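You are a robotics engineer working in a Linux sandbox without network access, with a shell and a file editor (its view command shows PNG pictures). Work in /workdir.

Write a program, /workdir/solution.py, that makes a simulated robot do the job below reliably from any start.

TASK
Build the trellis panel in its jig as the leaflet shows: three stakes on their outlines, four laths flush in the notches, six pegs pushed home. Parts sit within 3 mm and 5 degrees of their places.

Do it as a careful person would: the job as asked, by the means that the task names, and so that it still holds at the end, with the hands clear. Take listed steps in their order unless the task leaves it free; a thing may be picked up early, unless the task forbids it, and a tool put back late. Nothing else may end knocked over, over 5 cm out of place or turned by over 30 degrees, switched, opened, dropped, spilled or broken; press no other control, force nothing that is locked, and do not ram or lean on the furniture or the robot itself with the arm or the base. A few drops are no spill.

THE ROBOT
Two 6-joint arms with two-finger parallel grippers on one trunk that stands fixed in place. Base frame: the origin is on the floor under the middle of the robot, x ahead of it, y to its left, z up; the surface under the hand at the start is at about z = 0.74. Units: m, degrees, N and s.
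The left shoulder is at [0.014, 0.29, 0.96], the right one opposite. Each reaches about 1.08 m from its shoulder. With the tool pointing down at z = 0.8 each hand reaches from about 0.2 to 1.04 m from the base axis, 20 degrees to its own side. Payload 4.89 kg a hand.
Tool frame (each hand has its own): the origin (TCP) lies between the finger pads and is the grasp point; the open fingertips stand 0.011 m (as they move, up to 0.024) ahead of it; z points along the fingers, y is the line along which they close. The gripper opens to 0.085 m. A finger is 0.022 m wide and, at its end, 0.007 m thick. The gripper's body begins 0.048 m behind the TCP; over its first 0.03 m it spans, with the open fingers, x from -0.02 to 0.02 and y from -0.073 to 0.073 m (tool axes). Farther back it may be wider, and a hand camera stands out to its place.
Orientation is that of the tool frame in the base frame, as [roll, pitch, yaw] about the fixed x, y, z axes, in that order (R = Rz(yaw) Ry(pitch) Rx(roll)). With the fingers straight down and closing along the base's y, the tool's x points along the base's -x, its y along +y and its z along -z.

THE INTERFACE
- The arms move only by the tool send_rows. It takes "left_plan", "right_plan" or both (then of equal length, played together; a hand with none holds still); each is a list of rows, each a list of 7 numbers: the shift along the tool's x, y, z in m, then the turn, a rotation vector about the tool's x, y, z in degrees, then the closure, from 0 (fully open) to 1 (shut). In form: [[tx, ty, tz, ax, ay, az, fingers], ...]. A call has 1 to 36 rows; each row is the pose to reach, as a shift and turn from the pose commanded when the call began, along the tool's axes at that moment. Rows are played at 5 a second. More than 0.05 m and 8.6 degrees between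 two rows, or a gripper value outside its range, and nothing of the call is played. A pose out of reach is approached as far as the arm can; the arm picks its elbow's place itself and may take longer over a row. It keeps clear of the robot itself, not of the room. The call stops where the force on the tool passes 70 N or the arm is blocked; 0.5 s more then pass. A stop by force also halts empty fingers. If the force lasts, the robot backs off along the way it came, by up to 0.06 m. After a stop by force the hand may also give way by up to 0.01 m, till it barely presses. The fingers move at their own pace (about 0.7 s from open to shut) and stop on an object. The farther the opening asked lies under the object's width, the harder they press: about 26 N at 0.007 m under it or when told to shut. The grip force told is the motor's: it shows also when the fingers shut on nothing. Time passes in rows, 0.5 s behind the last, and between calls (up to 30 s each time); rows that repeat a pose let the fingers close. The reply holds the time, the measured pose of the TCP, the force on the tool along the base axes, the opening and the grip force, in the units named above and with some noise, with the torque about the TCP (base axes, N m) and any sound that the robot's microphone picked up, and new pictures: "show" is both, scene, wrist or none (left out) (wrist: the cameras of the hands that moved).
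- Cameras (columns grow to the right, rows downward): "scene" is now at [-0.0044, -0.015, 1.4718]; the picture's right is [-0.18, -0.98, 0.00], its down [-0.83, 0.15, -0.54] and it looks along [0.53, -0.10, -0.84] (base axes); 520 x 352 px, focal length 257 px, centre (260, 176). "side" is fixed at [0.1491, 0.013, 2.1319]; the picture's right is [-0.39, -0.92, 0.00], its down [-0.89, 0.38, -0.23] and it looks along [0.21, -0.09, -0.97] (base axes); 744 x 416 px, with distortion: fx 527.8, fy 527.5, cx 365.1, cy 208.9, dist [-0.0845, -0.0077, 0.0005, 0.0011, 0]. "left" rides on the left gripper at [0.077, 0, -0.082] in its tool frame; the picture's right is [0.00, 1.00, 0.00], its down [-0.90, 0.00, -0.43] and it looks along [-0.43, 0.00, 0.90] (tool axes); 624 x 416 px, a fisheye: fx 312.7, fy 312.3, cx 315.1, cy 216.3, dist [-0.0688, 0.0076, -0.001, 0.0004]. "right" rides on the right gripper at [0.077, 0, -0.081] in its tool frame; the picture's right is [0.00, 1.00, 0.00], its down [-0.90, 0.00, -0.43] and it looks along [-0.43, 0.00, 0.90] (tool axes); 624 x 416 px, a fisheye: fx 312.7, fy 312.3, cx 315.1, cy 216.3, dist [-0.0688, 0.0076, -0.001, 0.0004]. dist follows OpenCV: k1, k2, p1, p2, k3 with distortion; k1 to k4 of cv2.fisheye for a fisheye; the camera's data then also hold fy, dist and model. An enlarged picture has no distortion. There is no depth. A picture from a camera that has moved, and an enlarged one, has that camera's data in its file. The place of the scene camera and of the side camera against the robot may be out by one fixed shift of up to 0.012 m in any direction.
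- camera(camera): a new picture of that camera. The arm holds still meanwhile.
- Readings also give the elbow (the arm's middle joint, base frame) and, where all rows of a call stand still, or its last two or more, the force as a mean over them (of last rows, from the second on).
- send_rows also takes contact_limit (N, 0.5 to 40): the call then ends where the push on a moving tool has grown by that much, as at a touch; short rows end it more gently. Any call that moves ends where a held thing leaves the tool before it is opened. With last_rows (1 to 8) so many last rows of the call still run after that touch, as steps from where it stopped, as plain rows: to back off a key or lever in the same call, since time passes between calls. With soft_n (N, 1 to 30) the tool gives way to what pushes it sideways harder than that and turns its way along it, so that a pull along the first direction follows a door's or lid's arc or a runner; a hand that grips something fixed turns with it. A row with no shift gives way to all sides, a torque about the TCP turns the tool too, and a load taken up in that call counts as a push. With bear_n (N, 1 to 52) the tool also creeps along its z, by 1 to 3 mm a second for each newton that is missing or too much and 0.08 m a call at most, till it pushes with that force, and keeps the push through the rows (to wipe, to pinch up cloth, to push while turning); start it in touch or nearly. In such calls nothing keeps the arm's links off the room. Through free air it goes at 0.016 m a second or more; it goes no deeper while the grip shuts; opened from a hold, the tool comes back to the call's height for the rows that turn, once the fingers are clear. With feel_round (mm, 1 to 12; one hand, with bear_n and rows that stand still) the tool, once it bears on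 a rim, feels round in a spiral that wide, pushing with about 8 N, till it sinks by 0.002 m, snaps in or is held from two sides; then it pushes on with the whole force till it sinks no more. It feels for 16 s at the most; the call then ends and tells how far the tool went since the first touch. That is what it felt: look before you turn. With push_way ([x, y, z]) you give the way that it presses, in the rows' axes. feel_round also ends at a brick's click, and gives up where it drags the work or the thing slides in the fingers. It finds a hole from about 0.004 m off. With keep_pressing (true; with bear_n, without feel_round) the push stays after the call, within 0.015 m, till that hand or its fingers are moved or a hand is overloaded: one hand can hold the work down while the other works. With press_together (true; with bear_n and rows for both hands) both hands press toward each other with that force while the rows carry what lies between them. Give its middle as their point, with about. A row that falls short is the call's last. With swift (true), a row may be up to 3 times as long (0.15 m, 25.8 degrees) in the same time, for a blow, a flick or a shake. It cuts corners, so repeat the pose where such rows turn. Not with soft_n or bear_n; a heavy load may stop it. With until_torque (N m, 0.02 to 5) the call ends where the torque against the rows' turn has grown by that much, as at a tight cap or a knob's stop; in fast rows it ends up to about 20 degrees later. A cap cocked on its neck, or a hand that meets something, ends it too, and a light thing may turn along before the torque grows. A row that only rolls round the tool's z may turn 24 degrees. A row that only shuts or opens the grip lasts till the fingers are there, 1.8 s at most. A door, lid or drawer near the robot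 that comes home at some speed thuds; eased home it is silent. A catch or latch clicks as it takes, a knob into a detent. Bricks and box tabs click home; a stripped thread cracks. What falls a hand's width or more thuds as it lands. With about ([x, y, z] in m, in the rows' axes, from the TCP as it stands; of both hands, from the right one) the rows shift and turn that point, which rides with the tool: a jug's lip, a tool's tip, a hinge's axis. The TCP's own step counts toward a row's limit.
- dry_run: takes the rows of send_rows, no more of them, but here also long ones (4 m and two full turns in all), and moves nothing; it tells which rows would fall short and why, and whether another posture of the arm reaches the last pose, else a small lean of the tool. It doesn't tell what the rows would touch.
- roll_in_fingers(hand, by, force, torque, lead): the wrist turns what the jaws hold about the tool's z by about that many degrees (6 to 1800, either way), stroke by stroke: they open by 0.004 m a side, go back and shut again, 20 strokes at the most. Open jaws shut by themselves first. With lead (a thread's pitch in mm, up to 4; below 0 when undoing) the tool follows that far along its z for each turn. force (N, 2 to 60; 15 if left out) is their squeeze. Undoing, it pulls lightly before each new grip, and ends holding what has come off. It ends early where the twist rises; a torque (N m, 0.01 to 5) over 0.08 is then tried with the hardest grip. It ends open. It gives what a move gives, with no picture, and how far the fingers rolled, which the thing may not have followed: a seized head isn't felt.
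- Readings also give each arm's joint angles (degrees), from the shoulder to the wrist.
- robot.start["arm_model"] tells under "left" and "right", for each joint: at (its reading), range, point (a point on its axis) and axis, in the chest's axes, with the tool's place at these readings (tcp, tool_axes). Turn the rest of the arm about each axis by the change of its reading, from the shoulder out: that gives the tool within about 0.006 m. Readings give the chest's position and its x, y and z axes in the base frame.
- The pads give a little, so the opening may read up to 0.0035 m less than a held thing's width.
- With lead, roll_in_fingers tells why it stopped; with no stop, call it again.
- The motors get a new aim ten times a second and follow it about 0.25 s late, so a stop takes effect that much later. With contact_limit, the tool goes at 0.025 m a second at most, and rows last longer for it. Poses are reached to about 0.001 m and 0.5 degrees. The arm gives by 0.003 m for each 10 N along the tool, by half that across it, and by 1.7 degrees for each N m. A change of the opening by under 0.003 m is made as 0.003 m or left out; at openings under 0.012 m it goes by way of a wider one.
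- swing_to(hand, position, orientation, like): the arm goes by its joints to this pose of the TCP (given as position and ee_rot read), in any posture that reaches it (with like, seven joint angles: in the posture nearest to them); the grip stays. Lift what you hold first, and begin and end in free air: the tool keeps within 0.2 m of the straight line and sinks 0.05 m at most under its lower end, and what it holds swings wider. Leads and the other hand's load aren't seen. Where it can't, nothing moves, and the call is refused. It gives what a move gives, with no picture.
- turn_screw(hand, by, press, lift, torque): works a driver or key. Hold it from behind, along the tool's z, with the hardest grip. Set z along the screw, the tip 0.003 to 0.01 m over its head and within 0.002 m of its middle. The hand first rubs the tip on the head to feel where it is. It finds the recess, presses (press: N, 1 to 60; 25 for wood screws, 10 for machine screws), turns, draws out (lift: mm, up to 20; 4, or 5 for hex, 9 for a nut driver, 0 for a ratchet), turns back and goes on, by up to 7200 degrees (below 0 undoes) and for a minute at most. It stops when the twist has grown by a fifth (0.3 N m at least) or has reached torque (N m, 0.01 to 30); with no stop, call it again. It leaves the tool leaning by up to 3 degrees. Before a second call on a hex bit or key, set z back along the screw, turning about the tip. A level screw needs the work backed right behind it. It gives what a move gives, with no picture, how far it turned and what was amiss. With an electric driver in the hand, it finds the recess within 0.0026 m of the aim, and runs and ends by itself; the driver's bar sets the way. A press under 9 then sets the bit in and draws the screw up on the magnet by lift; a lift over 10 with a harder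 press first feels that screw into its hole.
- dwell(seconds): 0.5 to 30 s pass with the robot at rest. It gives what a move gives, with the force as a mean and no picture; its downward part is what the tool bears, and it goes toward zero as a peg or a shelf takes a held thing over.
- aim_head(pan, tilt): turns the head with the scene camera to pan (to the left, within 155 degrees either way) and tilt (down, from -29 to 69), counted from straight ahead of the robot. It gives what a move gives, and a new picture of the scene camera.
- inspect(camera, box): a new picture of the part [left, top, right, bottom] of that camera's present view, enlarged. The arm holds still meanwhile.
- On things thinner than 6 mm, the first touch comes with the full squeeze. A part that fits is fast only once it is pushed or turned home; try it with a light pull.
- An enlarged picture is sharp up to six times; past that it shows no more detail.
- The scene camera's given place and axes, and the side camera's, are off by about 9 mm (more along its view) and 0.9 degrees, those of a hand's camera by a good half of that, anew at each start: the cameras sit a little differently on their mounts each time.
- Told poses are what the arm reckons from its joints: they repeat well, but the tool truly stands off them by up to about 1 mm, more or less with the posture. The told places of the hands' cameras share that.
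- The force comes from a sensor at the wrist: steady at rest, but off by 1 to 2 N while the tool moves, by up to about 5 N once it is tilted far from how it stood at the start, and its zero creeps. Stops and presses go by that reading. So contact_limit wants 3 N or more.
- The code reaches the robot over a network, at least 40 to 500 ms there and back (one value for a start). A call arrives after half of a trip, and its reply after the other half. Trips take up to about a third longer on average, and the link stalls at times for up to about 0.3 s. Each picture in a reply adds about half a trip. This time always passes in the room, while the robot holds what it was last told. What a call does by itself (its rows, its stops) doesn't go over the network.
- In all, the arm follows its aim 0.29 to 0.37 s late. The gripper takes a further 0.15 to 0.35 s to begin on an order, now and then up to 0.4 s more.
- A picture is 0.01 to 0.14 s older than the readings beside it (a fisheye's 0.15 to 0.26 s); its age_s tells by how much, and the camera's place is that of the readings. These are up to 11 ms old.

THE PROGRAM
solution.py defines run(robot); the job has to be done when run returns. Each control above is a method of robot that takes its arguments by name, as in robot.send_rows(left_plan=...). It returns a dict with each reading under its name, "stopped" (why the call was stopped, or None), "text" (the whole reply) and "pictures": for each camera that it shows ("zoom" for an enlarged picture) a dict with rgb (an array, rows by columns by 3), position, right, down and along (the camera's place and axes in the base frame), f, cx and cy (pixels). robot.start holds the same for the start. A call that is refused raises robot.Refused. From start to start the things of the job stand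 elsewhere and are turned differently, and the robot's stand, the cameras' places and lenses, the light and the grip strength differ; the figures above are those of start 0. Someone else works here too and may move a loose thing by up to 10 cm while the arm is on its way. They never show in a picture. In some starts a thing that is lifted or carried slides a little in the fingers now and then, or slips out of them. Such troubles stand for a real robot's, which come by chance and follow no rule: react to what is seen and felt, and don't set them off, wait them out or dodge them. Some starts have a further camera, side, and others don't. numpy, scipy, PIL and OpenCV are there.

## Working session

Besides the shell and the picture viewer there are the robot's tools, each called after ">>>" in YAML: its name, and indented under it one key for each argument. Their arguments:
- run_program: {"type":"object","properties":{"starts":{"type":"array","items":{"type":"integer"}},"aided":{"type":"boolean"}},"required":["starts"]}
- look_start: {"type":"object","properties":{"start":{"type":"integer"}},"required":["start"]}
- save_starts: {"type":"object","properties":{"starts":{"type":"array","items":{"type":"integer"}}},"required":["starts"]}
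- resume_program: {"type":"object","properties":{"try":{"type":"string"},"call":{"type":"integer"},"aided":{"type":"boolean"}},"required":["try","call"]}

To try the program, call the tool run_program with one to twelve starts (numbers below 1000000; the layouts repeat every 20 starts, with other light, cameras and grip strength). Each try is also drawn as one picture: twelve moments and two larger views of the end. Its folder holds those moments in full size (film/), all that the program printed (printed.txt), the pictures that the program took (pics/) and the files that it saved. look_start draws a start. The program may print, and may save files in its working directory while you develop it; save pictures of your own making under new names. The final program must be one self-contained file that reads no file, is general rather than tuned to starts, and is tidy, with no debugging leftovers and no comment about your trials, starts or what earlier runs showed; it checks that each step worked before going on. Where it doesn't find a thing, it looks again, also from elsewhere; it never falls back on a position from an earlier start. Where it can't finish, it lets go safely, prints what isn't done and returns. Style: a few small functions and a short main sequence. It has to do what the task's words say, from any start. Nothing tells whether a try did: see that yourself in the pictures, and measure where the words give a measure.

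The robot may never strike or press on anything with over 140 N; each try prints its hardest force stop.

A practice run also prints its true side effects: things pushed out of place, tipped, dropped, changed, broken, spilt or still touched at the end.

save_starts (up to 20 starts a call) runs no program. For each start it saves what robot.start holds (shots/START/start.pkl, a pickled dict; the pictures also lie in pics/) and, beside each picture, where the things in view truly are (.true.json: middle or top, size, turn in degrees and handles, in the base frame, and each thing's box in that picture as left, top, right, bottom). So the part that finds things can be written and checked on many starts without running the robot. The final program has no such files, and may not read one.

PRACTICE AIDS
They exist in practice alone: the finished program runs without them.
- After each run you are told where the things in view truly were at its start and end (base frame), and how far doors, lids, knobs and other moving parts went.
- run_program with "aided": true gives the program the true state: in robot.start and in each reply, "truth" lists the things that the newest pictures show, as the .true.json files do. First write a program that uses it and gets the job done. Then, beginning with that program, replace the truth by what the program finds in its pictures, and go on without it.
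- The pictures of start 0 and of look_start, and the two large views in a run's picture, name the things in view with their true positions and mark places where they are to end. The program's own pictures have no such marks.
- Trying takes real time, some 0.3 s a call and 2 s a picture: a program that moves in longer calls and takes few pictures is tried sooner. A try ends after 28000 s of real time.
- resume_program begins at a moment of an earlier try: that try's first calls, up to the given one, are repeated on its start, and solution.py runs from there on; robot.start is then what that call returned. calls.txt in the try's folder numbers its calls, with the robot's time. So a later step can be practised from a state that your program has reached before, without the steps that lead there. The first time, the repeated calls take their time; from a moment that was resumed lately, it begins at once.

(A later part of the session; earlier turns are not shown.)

```bash
cd /workdir; cat > w/base.py <<'E'
import numpy as np, cv2, pickle
from scipy.spatial.transform import Rotation as Rot

def rot_of(r, h):
    return Rot.from_euler('xyz', r[h+'_ee_rot'], degrees=True).as_matrix()
def down(yaw, pitch=0.):
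    # tool x = direction yaw+180
    return Rot.from_euler('z', yaw, degrees=True).as_matrix() @ np.diag([-1.,1,-1]) @ Rot.from_euler('y', pitch, degrees=True).as_matrix()
class Arm:
    def __init__(s, robot, h):
        s.robot=robot; s.h=h; s.r=robot.start
        s.p=np.array(s.r[h+'_position']); s.R=rot_of(s.r,h); s.g=0.
    def rows(s,p,R,g,step=0.045,ang=8):
        d=s.R.T@(np.array(p)-s.p); w=Rot.from_matrix(s.R.T@R).as_rotvec(degrees=True)
        n=int(max(1,np.ceil(np.linalg.norm(d)/step),np.ceil(np.linalg.norm(w)/ang)))
        return [[*(d*k/n),*(w*k/n),g] for k in range(1,n+1)]
    def go(s,p,R=None,g=None,step=0.045,hold=0,**kw):
        R=s.R if R is None else R; g=s.g if g is None else g
        rows=s.rows(p,R,g,step)
        rows+= [rows[-1]]*hold
        s.r=s.robot.send_rows(**{s.h+'_plan':[[float(x) for x in r] for r in rows]},**kw)
        s.p=np.array(p,float); s.R=R; s.g=g
        if s.r['stopped']:
            print('stopped',s.r['stopped'])
            s.p=np.array(s.r[s.h+'_position']); s.R=rot_of(s.r,s.h)
        return s.r
E
cp w/base.py solution.py; cat >> solution.py <<'E'
def run(robot):
    L=Arm(robot,'left'); R=Arm(robot,'right')
    P=[]
    def keep(r):
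        P.append(r); return r
    r=L.go([0.5,0.4,1.05],down(0)); print(r['text'])
    keep(robot.inspect(camera='scene',box=[185,10,315,125]))
    keep(robot.inspect(camera='scene',box=[185,20,250,75]))
    keep(robot.inspect(camera='scene',box=[245,15,310,70]))
    keep(robot.inspect(camera='scene',box=[190,65,255,120]))
    keep(robot.inspect(camera='scene',box=[245,60,310,115]))
    keep(robot.inspect(camera='scene',box=[200,110,400,220]))
    r=keep(R.go([0.55,-0.12,0.95],down(0,25),show='wrist')); print(r['text'])
    r=keep(robot.inspect(camera='right',box=[112,50,512,350])); print(r['text'], {k:(v if k!='rgb' else v.shape) for k,v in r['pictures']['zoom'].items()})
    r=keep(R.go([0.58,-0.12,0.95],down(0,-35),show='wrist')); print(r['text'])
    r=keep(robot.inspect(camera='right',box=[112,20,512,320]))
    r=keep(R.go([0.55,-0.22,0.85],down(0),show='wrist'))
    r=keep(R.go([0.55,-0.02,0.85],down(0),show='wrist'))
    r=keep(R.go([0.40,-0.1,0.83],down(0),show='wrist'))
    r=keep(R.go([0.40,-0.39,0.82],down(0),show='wrist'))
    r=keep(robot.inspect(camera='right',box=[252,150,372,260]))
    pickle.dump(P,open('P.pkl','wb'))
E
```

```text
(no output)
```

>>> run_program:
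  starts: [0]
  aided: true

```text
start 0: the program ran to its end; ended at 20 s after 16 calls; force stops 0; side effects: none; picture: runs/002_start0/film.png
truly, at the start (base frame, m): notched stake middle [0.318, -0.296, 0.748], turned -93.0 degrees; notched stake middle [0.377, -0.177, 0.748], turned -88.0 degrees; notched stake middle [0.42, -0.13, 0.748], turned -90.0 degrees; drilled lath middle [0.655, 0.068, 0.748], turned 115.0 degrees; long lath middle [0.409, 0.095, 0.748], turned 0.0 degrees; long lath middle [0.62, 0.218, 0.748], turned -163.0 degrees; drilled lath middle [0.396, 0.178, 0.748], turned -30.0 degrees; wooden peg middle [0.538, -0.52, 0.754], turned 171.0 degrees; wooden peg middle [0.626, -0.476, 0.754], turned 158.0 degrees; wooden peg middle [0.612, -0.385, 0.754], turned 80.0 degrees; wooden peg middle [0.371, -0.442, 0.754], turned 69.0 degrees; wooden peg middle [0.399, -0.39, 0.754], turned 31.0 degrees; wooden peg middle [0.532, -0.37, 0.754], turned -31.0 degrees; leaflet middle [0.858, -0.119, 0.873], turned -88.0 degrees; peg holder middle [0.515, -0.44, 0.751], turned -90.0 degrees; masking tape middle [0.87, 0.31, 0.752], turned -90.0 degrees
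truly, at the end (base frame, m): notched stake middle [0.318, -0.296, 0.748], turned -93.0 degrees; notched stake middle [0.377, -0.177, 0.748], turned -88.0 degrees; notched stake middle [0.42, -0.13, 0.748], turned -90.0 degrees; drilled lath middle [0.655, 0.068, 0.748], turned 115.0 degrees; long lath middle [0.409, 0.095, 0.748], turned 0.0 degrees; long lath middle [0.62, 0.218, 0.748], turned -163.0 degrees; drilled lath middle [0.396, 0.178, 0.748], turned -30.0 degrees; wooden peg middle [0.538, -0.52, 0.754], turned 171.0 degrees; wooden peg middle [0.626, -0.476, 0.754], turned 158.0 degrees; wooden peg middle [0.612, -0.385, 0.754], turned 80.0 degrees; wooden peg middle [0.371, -0.442, 0.754], turned 69.0 degrees; wooden peg middle [0.399, -0.39, 0.754], turned 31.0 degrees; wooden peg middle [0.532, -0.37, 0.754], turned -31.0 degrees; peg holder middle [0.515, -0.44, 0.751], turned -90.0 degrees; short side board middle [0.565, 0.696, 0.77], turned 0.0 degrees; grooved post middle [0.432, 0.735, 0.811], turned 90.0 degrees
0
left_joint angles: [-15.2, -8.6, 0.0, 111.6, 102.9, 89.7, -15.2]
left_elbow: [0.001, 0.397, 1.38]
right_position: [0.4593, -0.3926, 1.0903]
right_ee_rot: [-179.9, 0.1, -180.0]
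right_ft_force: [0.2, 0.0, -0.1]
right_wrist_torque: [-0.02, 0.04, -0.04]
right_width: 0.0853
right_grasp_force: 0.0
right_joint angles: [-15.7, -15.5, 0.0, 111.0, 95.6, 90.0, -15.7]
right_elbow: [-0.0481, -0.3831, 1.3691]
left joints allow a turn about the tool's z of: [160.0, -190.0]
chest position: [0.0001, -0.0, 0.9601]
chest axes: [[1.0, 0.0001, -0.0001], [-0.0001, 1.0, 0.0], [0.0001, 0.0, 1.0]]
head pan, tilt: [-10.4, 57.3]
clock: 7.5
left_position: [0.4999, 0.3994, 1.0499]
left_ee_rot: [-179.9, -0.1, 180.0]
left_ft_force: [0.0, -0.1, 0.4]
left_wrist_torque: [0.01, -0.02, 0.01]
left_width: 0.0853
left_grasp_force: 0.0
left_joint angles: [-15.1, -8.4, 0.0, 111.4, 102.9, 90.0, -15.0]
left_elbow: [0.0021, 0.3969, 1.3798]
right_position: [0.5496, -0.1211, 0.9508]
right_ee_rot: [179.9, -25.1, 180.0]
right_ft_force: [0.5, -0.5, -1.0]
right_wrist_torque: [0.04, 0.09, 0.05]
right_width: 0.0853
right_grasp_force: 0.1
right_joint angles: [15.1, 26.4, 0.0, 82.9, 85.0, 83.6, 13.7]
right_elbow: [0.241, -0.3641, 1.3409]
right joints allow a turn about the tool's z of: [160.0, -180.0]
chest position: [0.0001, -0.0, 0.9601]
chest axes: [[1.0, 0.0, 0.0], [0.0, 1.0, 0.0], [0.0, 0.0, 1.0]]
head pan, tilt: [-10.4, 57.3]
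1.08 times; it has an f, cx and cy of its own {'position': array([ 0.5153, -0.1204,  1.0575]), 'right': array([-8.e-04,  1.e+00,  3.e-03]), 'down': array([1.0e+00, 8.0e-04, 8.2e-03]), 'along': array([ 0.0082,  0.003 , -1.    ]), 'f': 339.2, 'cx': 319.4, 'cy': 344.3, 'age_s': 0.235, 'rgb': (624, 624, 3)}
clock: 11.2
left_position: [0.4998, 0.3994, 1.05]
left_ee_rot: [-179.9, -0.1, 180.0]
left_ft_force: [0.7, 0.2, -0.1]
left_wrist_torque: [-0.02, 0.1, 0.0]
left_width: 0.0853
left_grasp_force: 0.1
left_joint angles: [-15.1, -8.4, 0.0, 111.4, 102.9, 90.0, -15.0]
left_elbow: [0.0021, 0.3969, 1.3798]
right_position: [0.5794, -0.1205, 0.9506]
right_ee_rot: [179.9, 34.8, 179.8]
right_ft_force: [0.3, 1.6, 0.9]
right_wrist_torque: [-0.25, 0.08, -0.24]
right_width: 0.0853
right_grasp_force: 0.0
right_joint angles: [22.1, 14.2, 0.0, 120.7, 167.7, 102.4, 18.6]
right_elbow: [0.1541, -0.3739, 1.372]
right joints allow a turn about the tool's z of: [150.0, -190.0]
chest position: [0.0001, -0.0, 0.9601]
chest axes: [[1.0, 0.0, 0.0], [0.0, 1.0, 0.0], [0.0, 0.0, 1.0]]
head pan, tilt: [-10.4, 57.3]
```

```bash
cd /workdir; ls -R runs/002_start0; cat runs/002_start0/calls.txt; cd runs/002_start0/pics; python3 -c "
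import cv2,glob
for f in sorted(glob.glob('*.png')): print(f,cv2.imread(f).shape)"
```

```text
runs/002_start0:
P.pkl
calls.txt
film
film.png
pics
printed.txt
solution.py

runs/002_start0/film:
00_0s.png
01_0s.png
02_8s.png
03_8s.png
04_8s.png
05_13s.png
06_13s.png
07_19s.png
08_19s.png
09_19s.png
10_20s.png
11_20s.png

runs/002_start0/pics:
000_left.json
000_left.png
000_right.json
000_right.png
000_scene.json
000_scene.png
000_side.json
000_side.png
002_zoom.json
002_zoom.png
003_zoom.json
003_zoom.png
004_zoom.json
004_zoom.png
005_zoom.json
005_zoom.png
006_zoom.json
006_zoom.png
007_zoom.json
007_zoom.png
008_right.json
008_right.png
010_zoom.json
010_zoom.png
011_right.json
011_right.png
012_zoom.json
012_zoom.png
013_right.json
013_right.png
015_right.json
015_right.png
016_right.json
016_right.png
017_right.json
017_right.png
019_zoom.json
019_zoom.png
1 2.5 s send_rows
2 2.7 s inspect
3 3.0 s inspect
4 3.3 s inspect
5 3.6 s inspect
6 3.9 s inspect
7 4.2 s inspect
8 7.5 s send_rows
9 7.8 s inspect
10 11.2 s send_rows
11 11.4 s inspect
12 13.4 s send_rows
13 15.4 s send_rows
14 17.1 s send_rows
15 19.4 s send_rows
16 19.7 s inspect
000_left.png (416, 624, 3)
000_right.png (416, 624, 3)
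000_scene.png (352, 520, 3)
000_side.png (416, 744, 3)
002_zoom.png (352, 520, 3)
003_zoom.png (352, 520, 3)
004_zoom.png (352, 520, 3)
005_zoom.png (352, 520, 3)
006_zoom.png (352, 520, 3)
007_zoom.png (352, 520, 3)
008_right.png (416, 624, 3)
010_zoom.png (624, 624, 3)
011_right.png (416, 624, 3)
012_zoom.png (624, 624, 3)
013_right.png (416, 624, 3)
015_right.png (416, 624, 3)
016_right.png (416, 624, 3)
017_right.png (416, 624, 3)
019_zoom.png (624, 624, 3)
```

View /workdir/runs/002_start0/film.png

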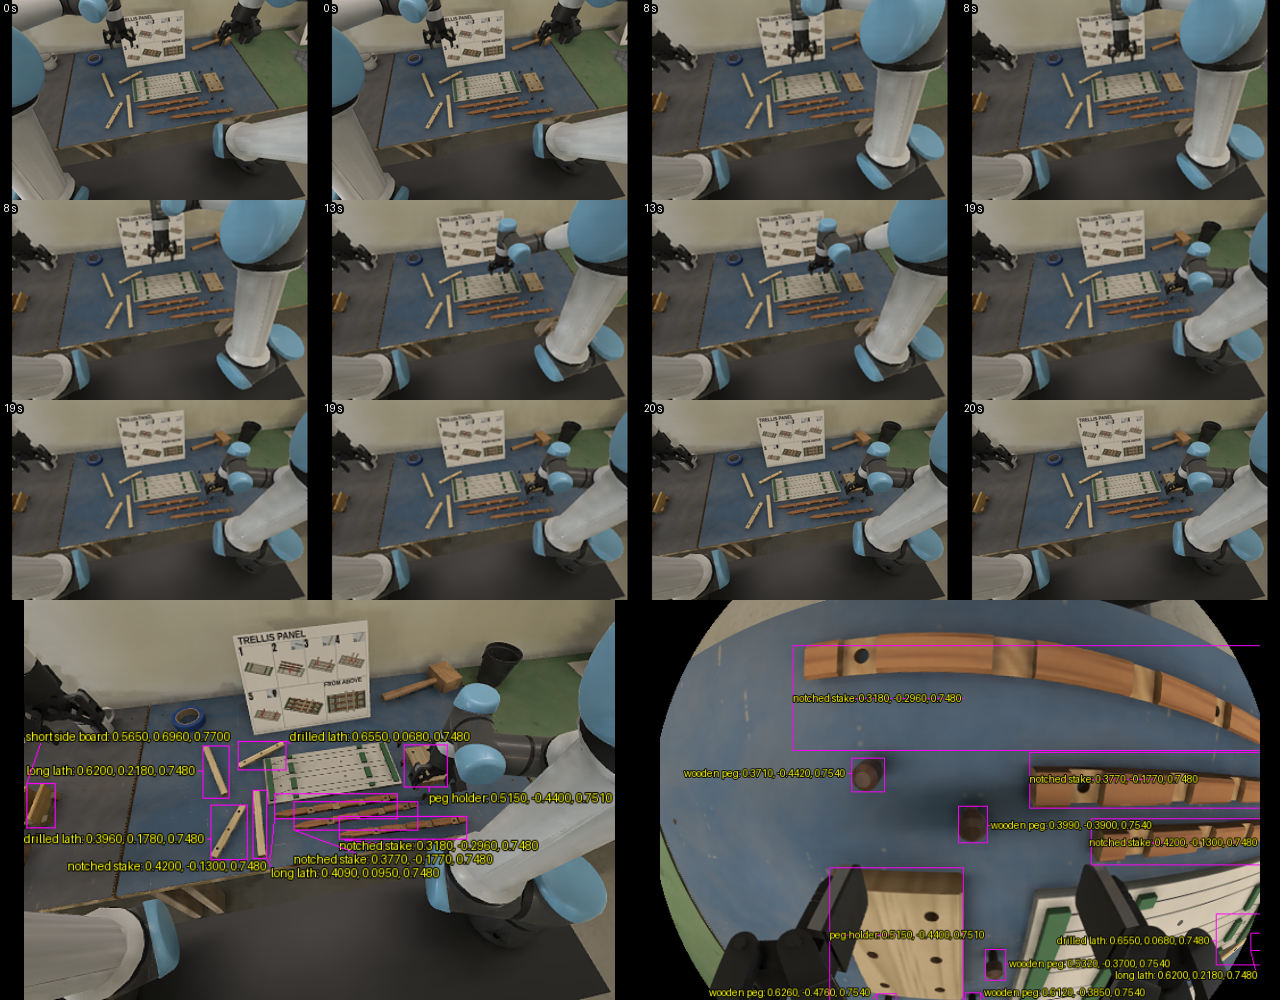

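View /workdir/runs/002_start0/pics/012_zoom.png

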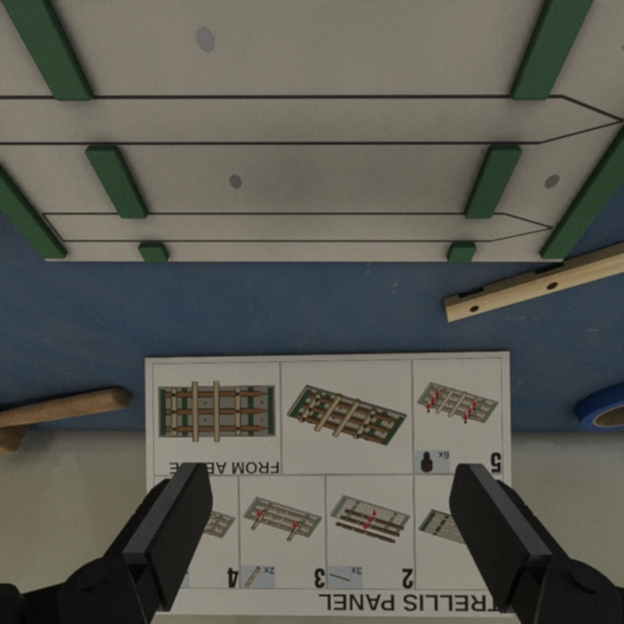

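View /workdir/runs/002_start0/pics/010_zoom.png

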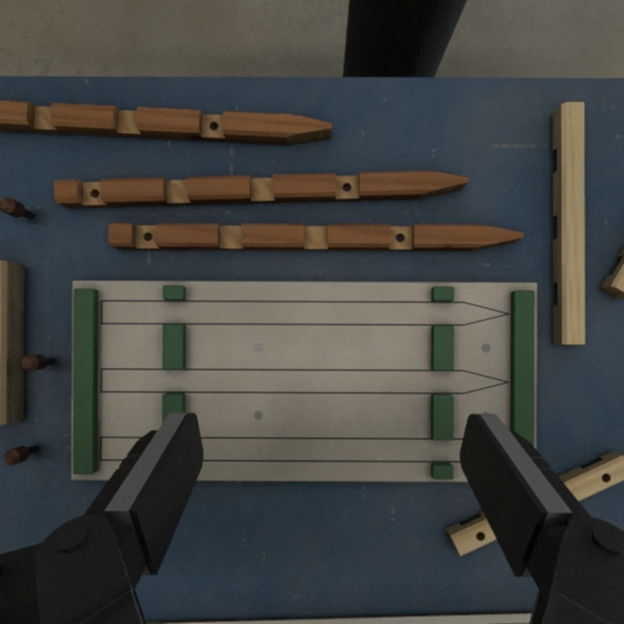

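```bash
cd /workdir/runs/002_start0/pics; python3 -c "
import cv2,numpy as np
r=lambda n:cv2.imread(n+'.png')
cv2.imwrite('/workdir/w/a.png',np.vstack([np.hstack([r('003_zoom'),r('004_zoom')]),np.hstack([r('005_zoom'),r('006_zoom')])]))
cv2.imwrite('/workdir/w/b.png',np.vstack([np.hstack([r('013_right'),r('015_right')]),np.hstack([r('016_right'),r('017_right')])]))
"
```

```text
(no output)
```

View /workdir/w/a.png

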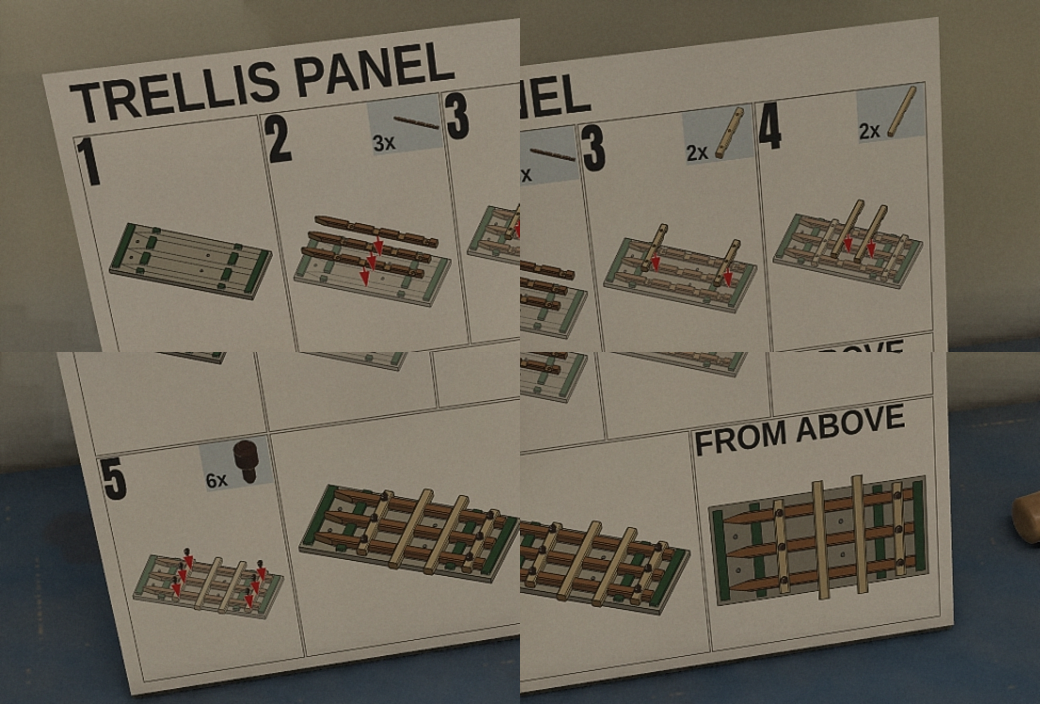

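View /workdir/w/b.png

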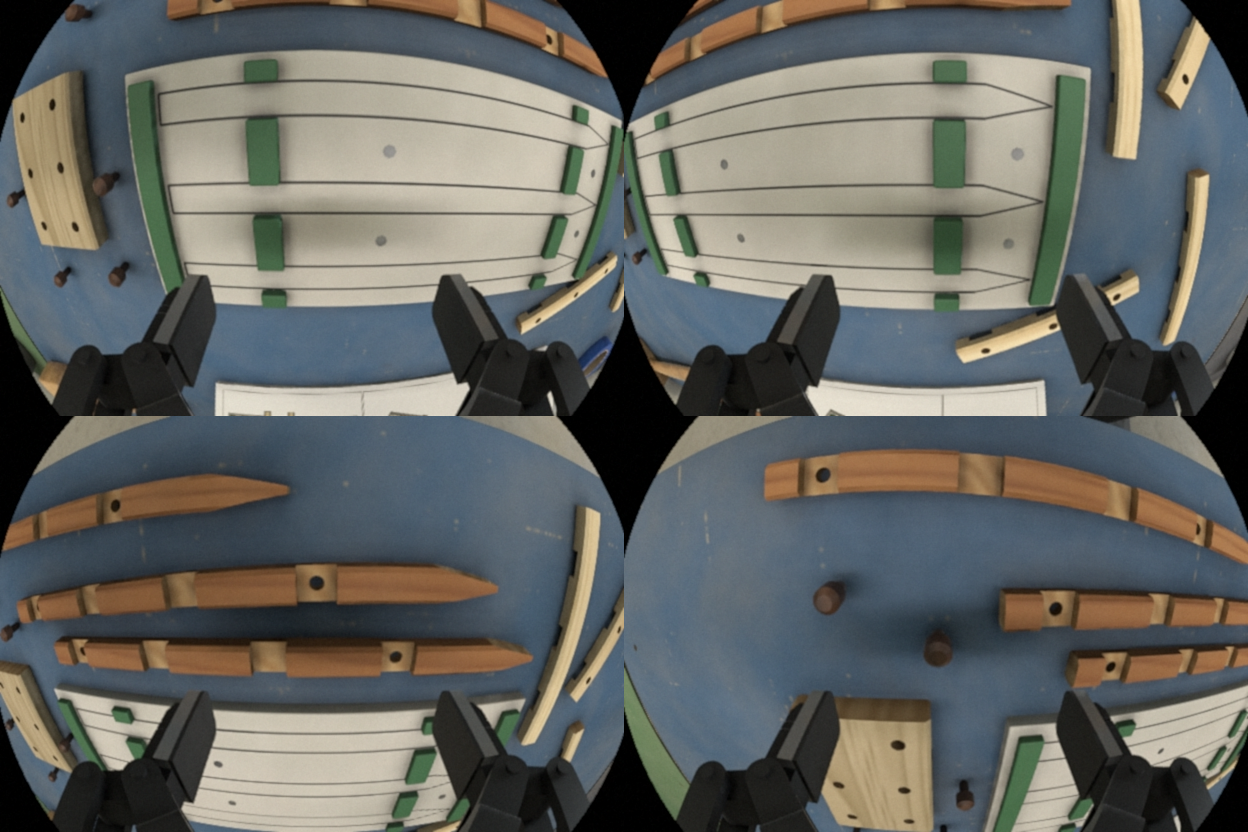

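View /workdir/runs/002_start0/pics/019_zoom.png

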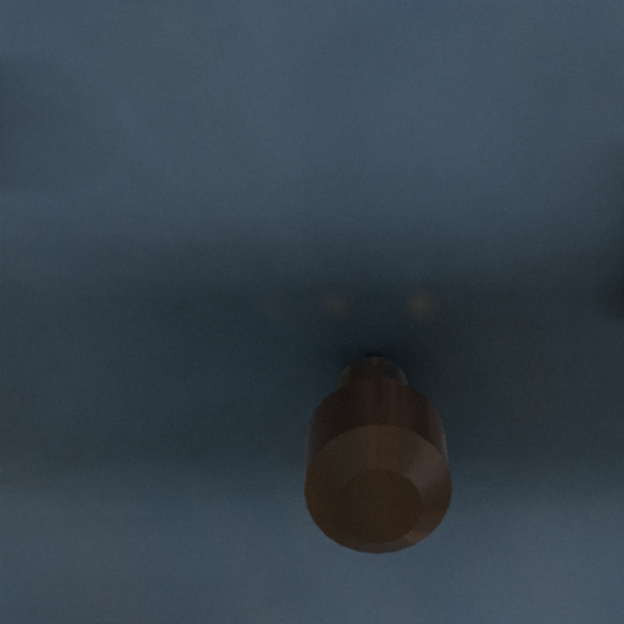

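```bash
cd /workdir; cp w/base.py solution.py; cat >> solution.py <<'E'
def run(robot):
    L=Arm(robot,'left'); R=Arm(robot,'right')
    P=[]
    def keep(r,n):
        P.append((n,r)); return r
    def cam_at(A,c,yaw,pitch):
        Rm=down(yaw,pitch); p=np.array(c)-Rm@np.array([0.077,0,-0.082])
        return A.go(p,Rm,show='wrist',hold=2)
    def zoom(A,pt,size,n):
        pic=A.r['pictures'][A.h]
        d=np.array(pt)-pic['position']; v=np.array([d@pic['right'],d@pic['down'],d@pic['along']])
        r=np.hypot(v[0],v[1]); th=np.arctan2(r,v[2]); k=pic['dist']; td=th*(1+k[0]*th**2+k[1]*th**4+k[2]*th**6+k[3]*th**8)
        u=pic['cx']+pic['f']*td*v[0]/r; w=pic['cy']+pic['fy']*td*v[1]/r
        keep(robot.inspect(camera=A.h,box=[int(u-size/2),int(w-size/2),int(u+size/2),int(w+size/2)]),n)
    L.go([0.5,0.4,1.05],down(0))
    J=np.array([0.548,-0.134,0.75])
    for i,(dx,dy,z,yaw,pitch) in enumerate([(0,0,1.0,0,25),(-.06,0,1.0,0,0),(0,-.06,1.0,90,0),(0,.06,1.0,-90,0),(0,.12,.92,-90,0),(0,.2,.92,-90,0),(0,-.12,.92,90,0),(0,-.2,.92,90,0),(-.06,.1,.92,0,0),(-.06,-.1,.92,0,0)]):
        if i==3 or i==6: R.go([0.55,-0.13,0.92],down(0))
        keep(cam_at(R,[J[0]+dx,J[1]+dy,z],yaw,pitch),'jig')
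    keep(cam_at(R,[0.52,-0.28,0.9],0,10),'jig')
    zoom(R,[0.49,-0.31,0.755],130,'jigz'); zoom(R,[0.49,-0.25,0.755],104,'jigz')
    keep(cam_at(R,[0.50,0.0,0.9],0,10),'jig')
    zoom(R,[0.49,0.04,0.755],130,'jigz'); zoom(R,[0.49,-0.01,0.755],104,'jigz')
    zoom(R,[0.42,-0.05,0.755],104,'stakez'); zoom(R,[0.42,0.03,0.755],130,'stakez'); zoom(R,[0.47,0.095,0.75],104,'lathz')
    keep(cam_at(R,[0.42,-0.275,0.9],0,10),'stake')
    zoom(R,[0.42,-0.285,0.755],130,'stakez'); zoom(R,[0.42,-0.205,0.755],104,'stakez')
    R.go([0.3,-0.3,0.9],down(0))
    keep(cam_at(R,[0.24,-0.39,0.83],0,-25),'peg')
    zoom(R,[0.399,-0.39,0.755],60,'pegz'); zoom(R,[0.371,-0.442,0.755],60,'pegz'); zoom(R,[0.377,-0.32,0.75],80,'stakez');zoom(R,[0.46,-0.32,0.75],80,'jigz')
    R.go([0.4,-0.35,1.0],down(0))
    L.go([0.4,0.3,0.95],down(-90))
    keep(cam_at(L,[0.40,0.33,0.84],-90,-25),'lath')
    zoom(L,[0.396,0.178,0.75],104,'lathz');zoom(L,[0.34,0.21,0.75],104,'lathz')
    keep(cam_at(L,[0.396,0.178,0.91],-30,15),'lath')
    zoom(L,[0.396,0.178,0.756],104,'lathz');zoom(L,[0.344,0.208,0.756],104,'lathz')
    pickle.dump(P,open('P.pkl','wb'))
E
```

```text
(no output)
```

>>> run_program:
  starts: [0]
  aided: true

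```text
start 0: the program crashed; ended at 42 s after 20 calls; force stops 0; side effects: none; picture: runs/003_start0/film.png
truly, at the start (base frame, m): notched stake middle [0.318, -0.296, 0.748], turned -93.0 degrees; notched stake middle [0.377, -0.177, 0.748], turned -88.0 degrees; notched stake middle [0.42, -0.13, 0.748], turned -90.0 degrees; drilled lath middle [0.655, 0.068, 0.748], turned 115.0 degrees; long lath middle [0.409, 0.095, 0.748], turned 0.0 degrees; long lath middle [0.62, 0.218, 0.748], turned -163.0 degrees; drilled lath middle [0.396, 0.178, 0.748], turned -30.0 degrees; wooden peg middle [0.538, -0.52, 0.754], turned 171.0 degrees; wooden peg middle [0.626, -0.476, 0.754], turned 158.0 degrees; wooden peg middle [0.612, -0.385, 0.754], turned 80.0 degrees; wooden peg middle [0.371, -0.442, 0.754], turned 69.0 degrees; wooden peg middle [0.399, -0.39, 0.754], turned 31.0 degrees; wooden peg middle [0.532, -0.37, 0.754], turned -31.0 degrees; leaflet middle [0.858, -0.119, 0.873], turned -88.0 degrees; peg holder middle [0.515, -0.44, 0.751], turned -90.0 degrees; masking tape middle [0.87, 0.31, 0.752], turned -90.0 degrees
truly, at the end (base frame, m): notched stake middle [0.318, -0.296, 0.748], turned -93.0 degrees; notched stake middle [0.377, -0.177, 0.748], turned -88.0 degrees; notched stake middle [0.42, -0.13, 0.748], turned -90.0 degrees; drilled lath middle [0.655, 0.068, 0.748], turned 115.0 degrees; long lath middle [0.409, 0.095, 0.748], turned 0.0 degrees; long lath middle [0.62, 0.218, 0.748], turned -163.0 degrees; drilled lath middle [0.396, 0.178, 0.748], turned -30.0 degrees; wooden peg middle [0.538, -0.52, 0.754], turned 171.0 degrees; wooden peg middle [0.626, -0.476, 0.754], turned 158.0 degrees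; wooden peg middle [0.612, -0.385, 0.754], turned 80.0 degrees; wooden peg middle [0.371, -0.442, 0.754], turned 69.0 degrees; wooden peg middle [0.399, -0.39, 0.754], turned 31.0 degrees; wooden peg middle [0.532, -0.37, 0.754], turned -31.0 degrees; leaflet middle [0.858, -0.119, 0.873], turned -88.0 degrees; short side board middle [0.565, 0.696, 0.77], turned 0.0 degrees; grooved post middle [0.432, 0.735, 0.811], turned 90.0 degrees
Traceback (most recent call last):
  File "solution.py", line 50, in run
    zoom(R,[0.42,-0.05,0.755],104,'stakez'); zoom(R,[0.42,0.03,0.755],130,'stakez'); zoom(R,[0.47,0.095,0.75],104,'lathz')
    ~~~~^^^^^^^^^^^^^^^^^^^^^^^^^^^^^^^^^^^
  File "solution.py", line 40, in zoom
    keep(robot.inspect(camera=A.h,box=[int(u-size/2),int(w-size/2),int(u+size/2),int(w+size/2)]),n)
         ~~~~~~~~~~~~~^^^^^^^^^^^^^^^^^^^^^^^^^^^^^^^^^^^^^^^^^^^^^^^^^^^^^^^^^^^^^^^^^^^^^^^^^^
Refused: -60 is not a number from 0 to 416
```

```bash
cd /workdir; python3 - <<'E'
s=open('solution.py').read()
s=s.replace("        keep(robot.inspect(camera=A.h,box=[int(u-size/2)","        u=np.clip(u,size/2,624-size/2); w=np.clip(w,size/2,416-size/2)\n        keep(robot.inspect(camera=A.h,box=[int(u-size/2)")
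s=s.replace("    zoom(R,[0.42,-0.05,0.755],104,'stakez');","    keep(cam_at(R,[0.40,-0.01,0.9],0,20),'stake')\n    zoom(R,[0.42,-0.05,0.755],104,'stakez');")
open('solution.py','w').write(s)
E
```

```text
(no output)
```

>>> run_program:
  starts: [0]
  aided: true

```text
start 0: the program ran to its end; ended at 64 s after 40 calls; force stops 0; side effects: none; picture: runs/004_start0/film.png
truly, at the start (base frame, m): notched stake middle [0.318, -0.296, 0.748], turned -93.0 degrees; notched stake middle [0.377, -0.177, 0.748], turned -88.0 degrees; notched stake middle [0.42, -0.13, 0.748], turned -90.0 degrees; drilled lath middle [0.655, 0.068, 0.748], turned 115.0 degrees; long lath middle [0.409, 0.095, 0.748], turned 0.0 degrees; long lath middle [0.62, 0.218, 0.748], turned -163.0 degrees; drilled lath middle [0.396, 0.178, 0.748], turned -30.0 degrees; wooden peg middle [0.538, -0.52, 0.754], turned 171.0 degrees; wooden peg middle [0.626, -0.476, 0.754], turned 158.0 degrees; wooden peg middle [0.612, -0.385, 0.754], turned 80.0 degrees; wooden peg middle [0.371, -0.442, 0.754], turned 69.0 degrees; wooden peg middle [0.399, -0.39, 0.754], turned 31.0 degrees; wooden peg middle [0.532, -0.37, 0.754], turned -31.0 degrees; leaflet middle [0.858, -0.119, 0.873], turned -88.0 degrees; peg holder middle [0.515, -0.44, 0.751], turned -90.0 degrees; masking tape middle [0.87, 0.31, 0.752], turned -90.0 degrees
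truly, at the end (base frame, m): notched stake middle [0.318, -0.296, 0.748], turned -93.0 degrees; notched stake middle [0.377, -0.177, 0.748], turned -88.0 degrees; notched stake middle [0.42, -0.13, 0.748], turned -90.0 degrees; drilled lath middle [0.655, 0.068, 0.748], turned 115.0 degrees; long lath middle [0.409, 0.095, 0.748], turned 0.0 degrees; long lath middle [0.62, 0.218, 0.748], turned -163.0 degrees; drilled lath middle [0.396, 0.178, 0.748], turned -30.0 degrees; wooden peg middle [0.538, -0.52, 0.754], turned 171.0 degrees; wooden peg middle [0.626, -0.476, 0.754], turned 158.0 degrees; wooden peg middle [0.612, -0.385, 0.754], turned 80.0 degrees; wooden peg middle [0.371, -0.442, 0.754], turned 69.0 degrees; wooden peg middle [0.399, -0.39, 0.754], turned 31.0 degrees; wooden peg middle [0.532, -0.37, 0.754], turned -31.0 degrees; peg holder middle [0.515, -0.44, 0.751], turned -90.0 degrees
```

```bash
cd /workdir; cat > w/mont.py <<'E'
import cv2,numpy as np
def mont(ims,cols,out,scale=1,labels=None):
    H=max(i.shape[0] for i in ims);W=max(i.shape[1] for i in ims)
    t=[]
    for k,i in enumerate(ims):
        c=np.zeros((H,W,3),np.uint8);c[:i.shape[0],:i.shape[1]]=i[:,:,::-1] if i.ndim==3 else i[:,:,None]
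        if scale!=1:c=cv2.resize(c,None,fx=scale,fy=scale,interpolation=cv2.INTER_AREA if scale<1 else cv2.INTER_CUBIC)
        cv2.putText(c,str(k if labels is None else labels[k]),(4,18),0,.6,(0,255,255),1);t.append(c)
    while len(t)%cols:t.append(t[0]*0)
    cv2.imwrite(out,np.vstack([np.hstack(t[i:i+cols]) for i in range(0,len(t),cols)]))
E
cd w; python3 -c "
import pickle,numpy as np
from mont import *
P=pickle.load(open('../runs/004_start0/P.pkl','rb'))
Z=[(i,n,r['pictures']['zoom']) for i,(n,r) in enumerate(P) if 'zoom' in r['pictures']]
g=lambda a:(255*(np.clip(a/np.percentile(a,99.5),0,1))**.8).astype(np.uint8)
for k in range(3): mont([g(z[2]['rgb']) for z in Z[k*6:k*6+6]],3,f'z{k}.png',labels=[(z[0],z[1],round(z[2]['f'])) for z in Z[k*6:k*6+6]])
F=[(i,n,p) for i,(n,r) in enumerate(P) for c,p in r['pictures'].items() if c!='zoom']
mont([f[2]['rgb'] for f in F[:12]],3,'f.png',labels=[f[0] for f in F])
"
```

```text
(no output)
```

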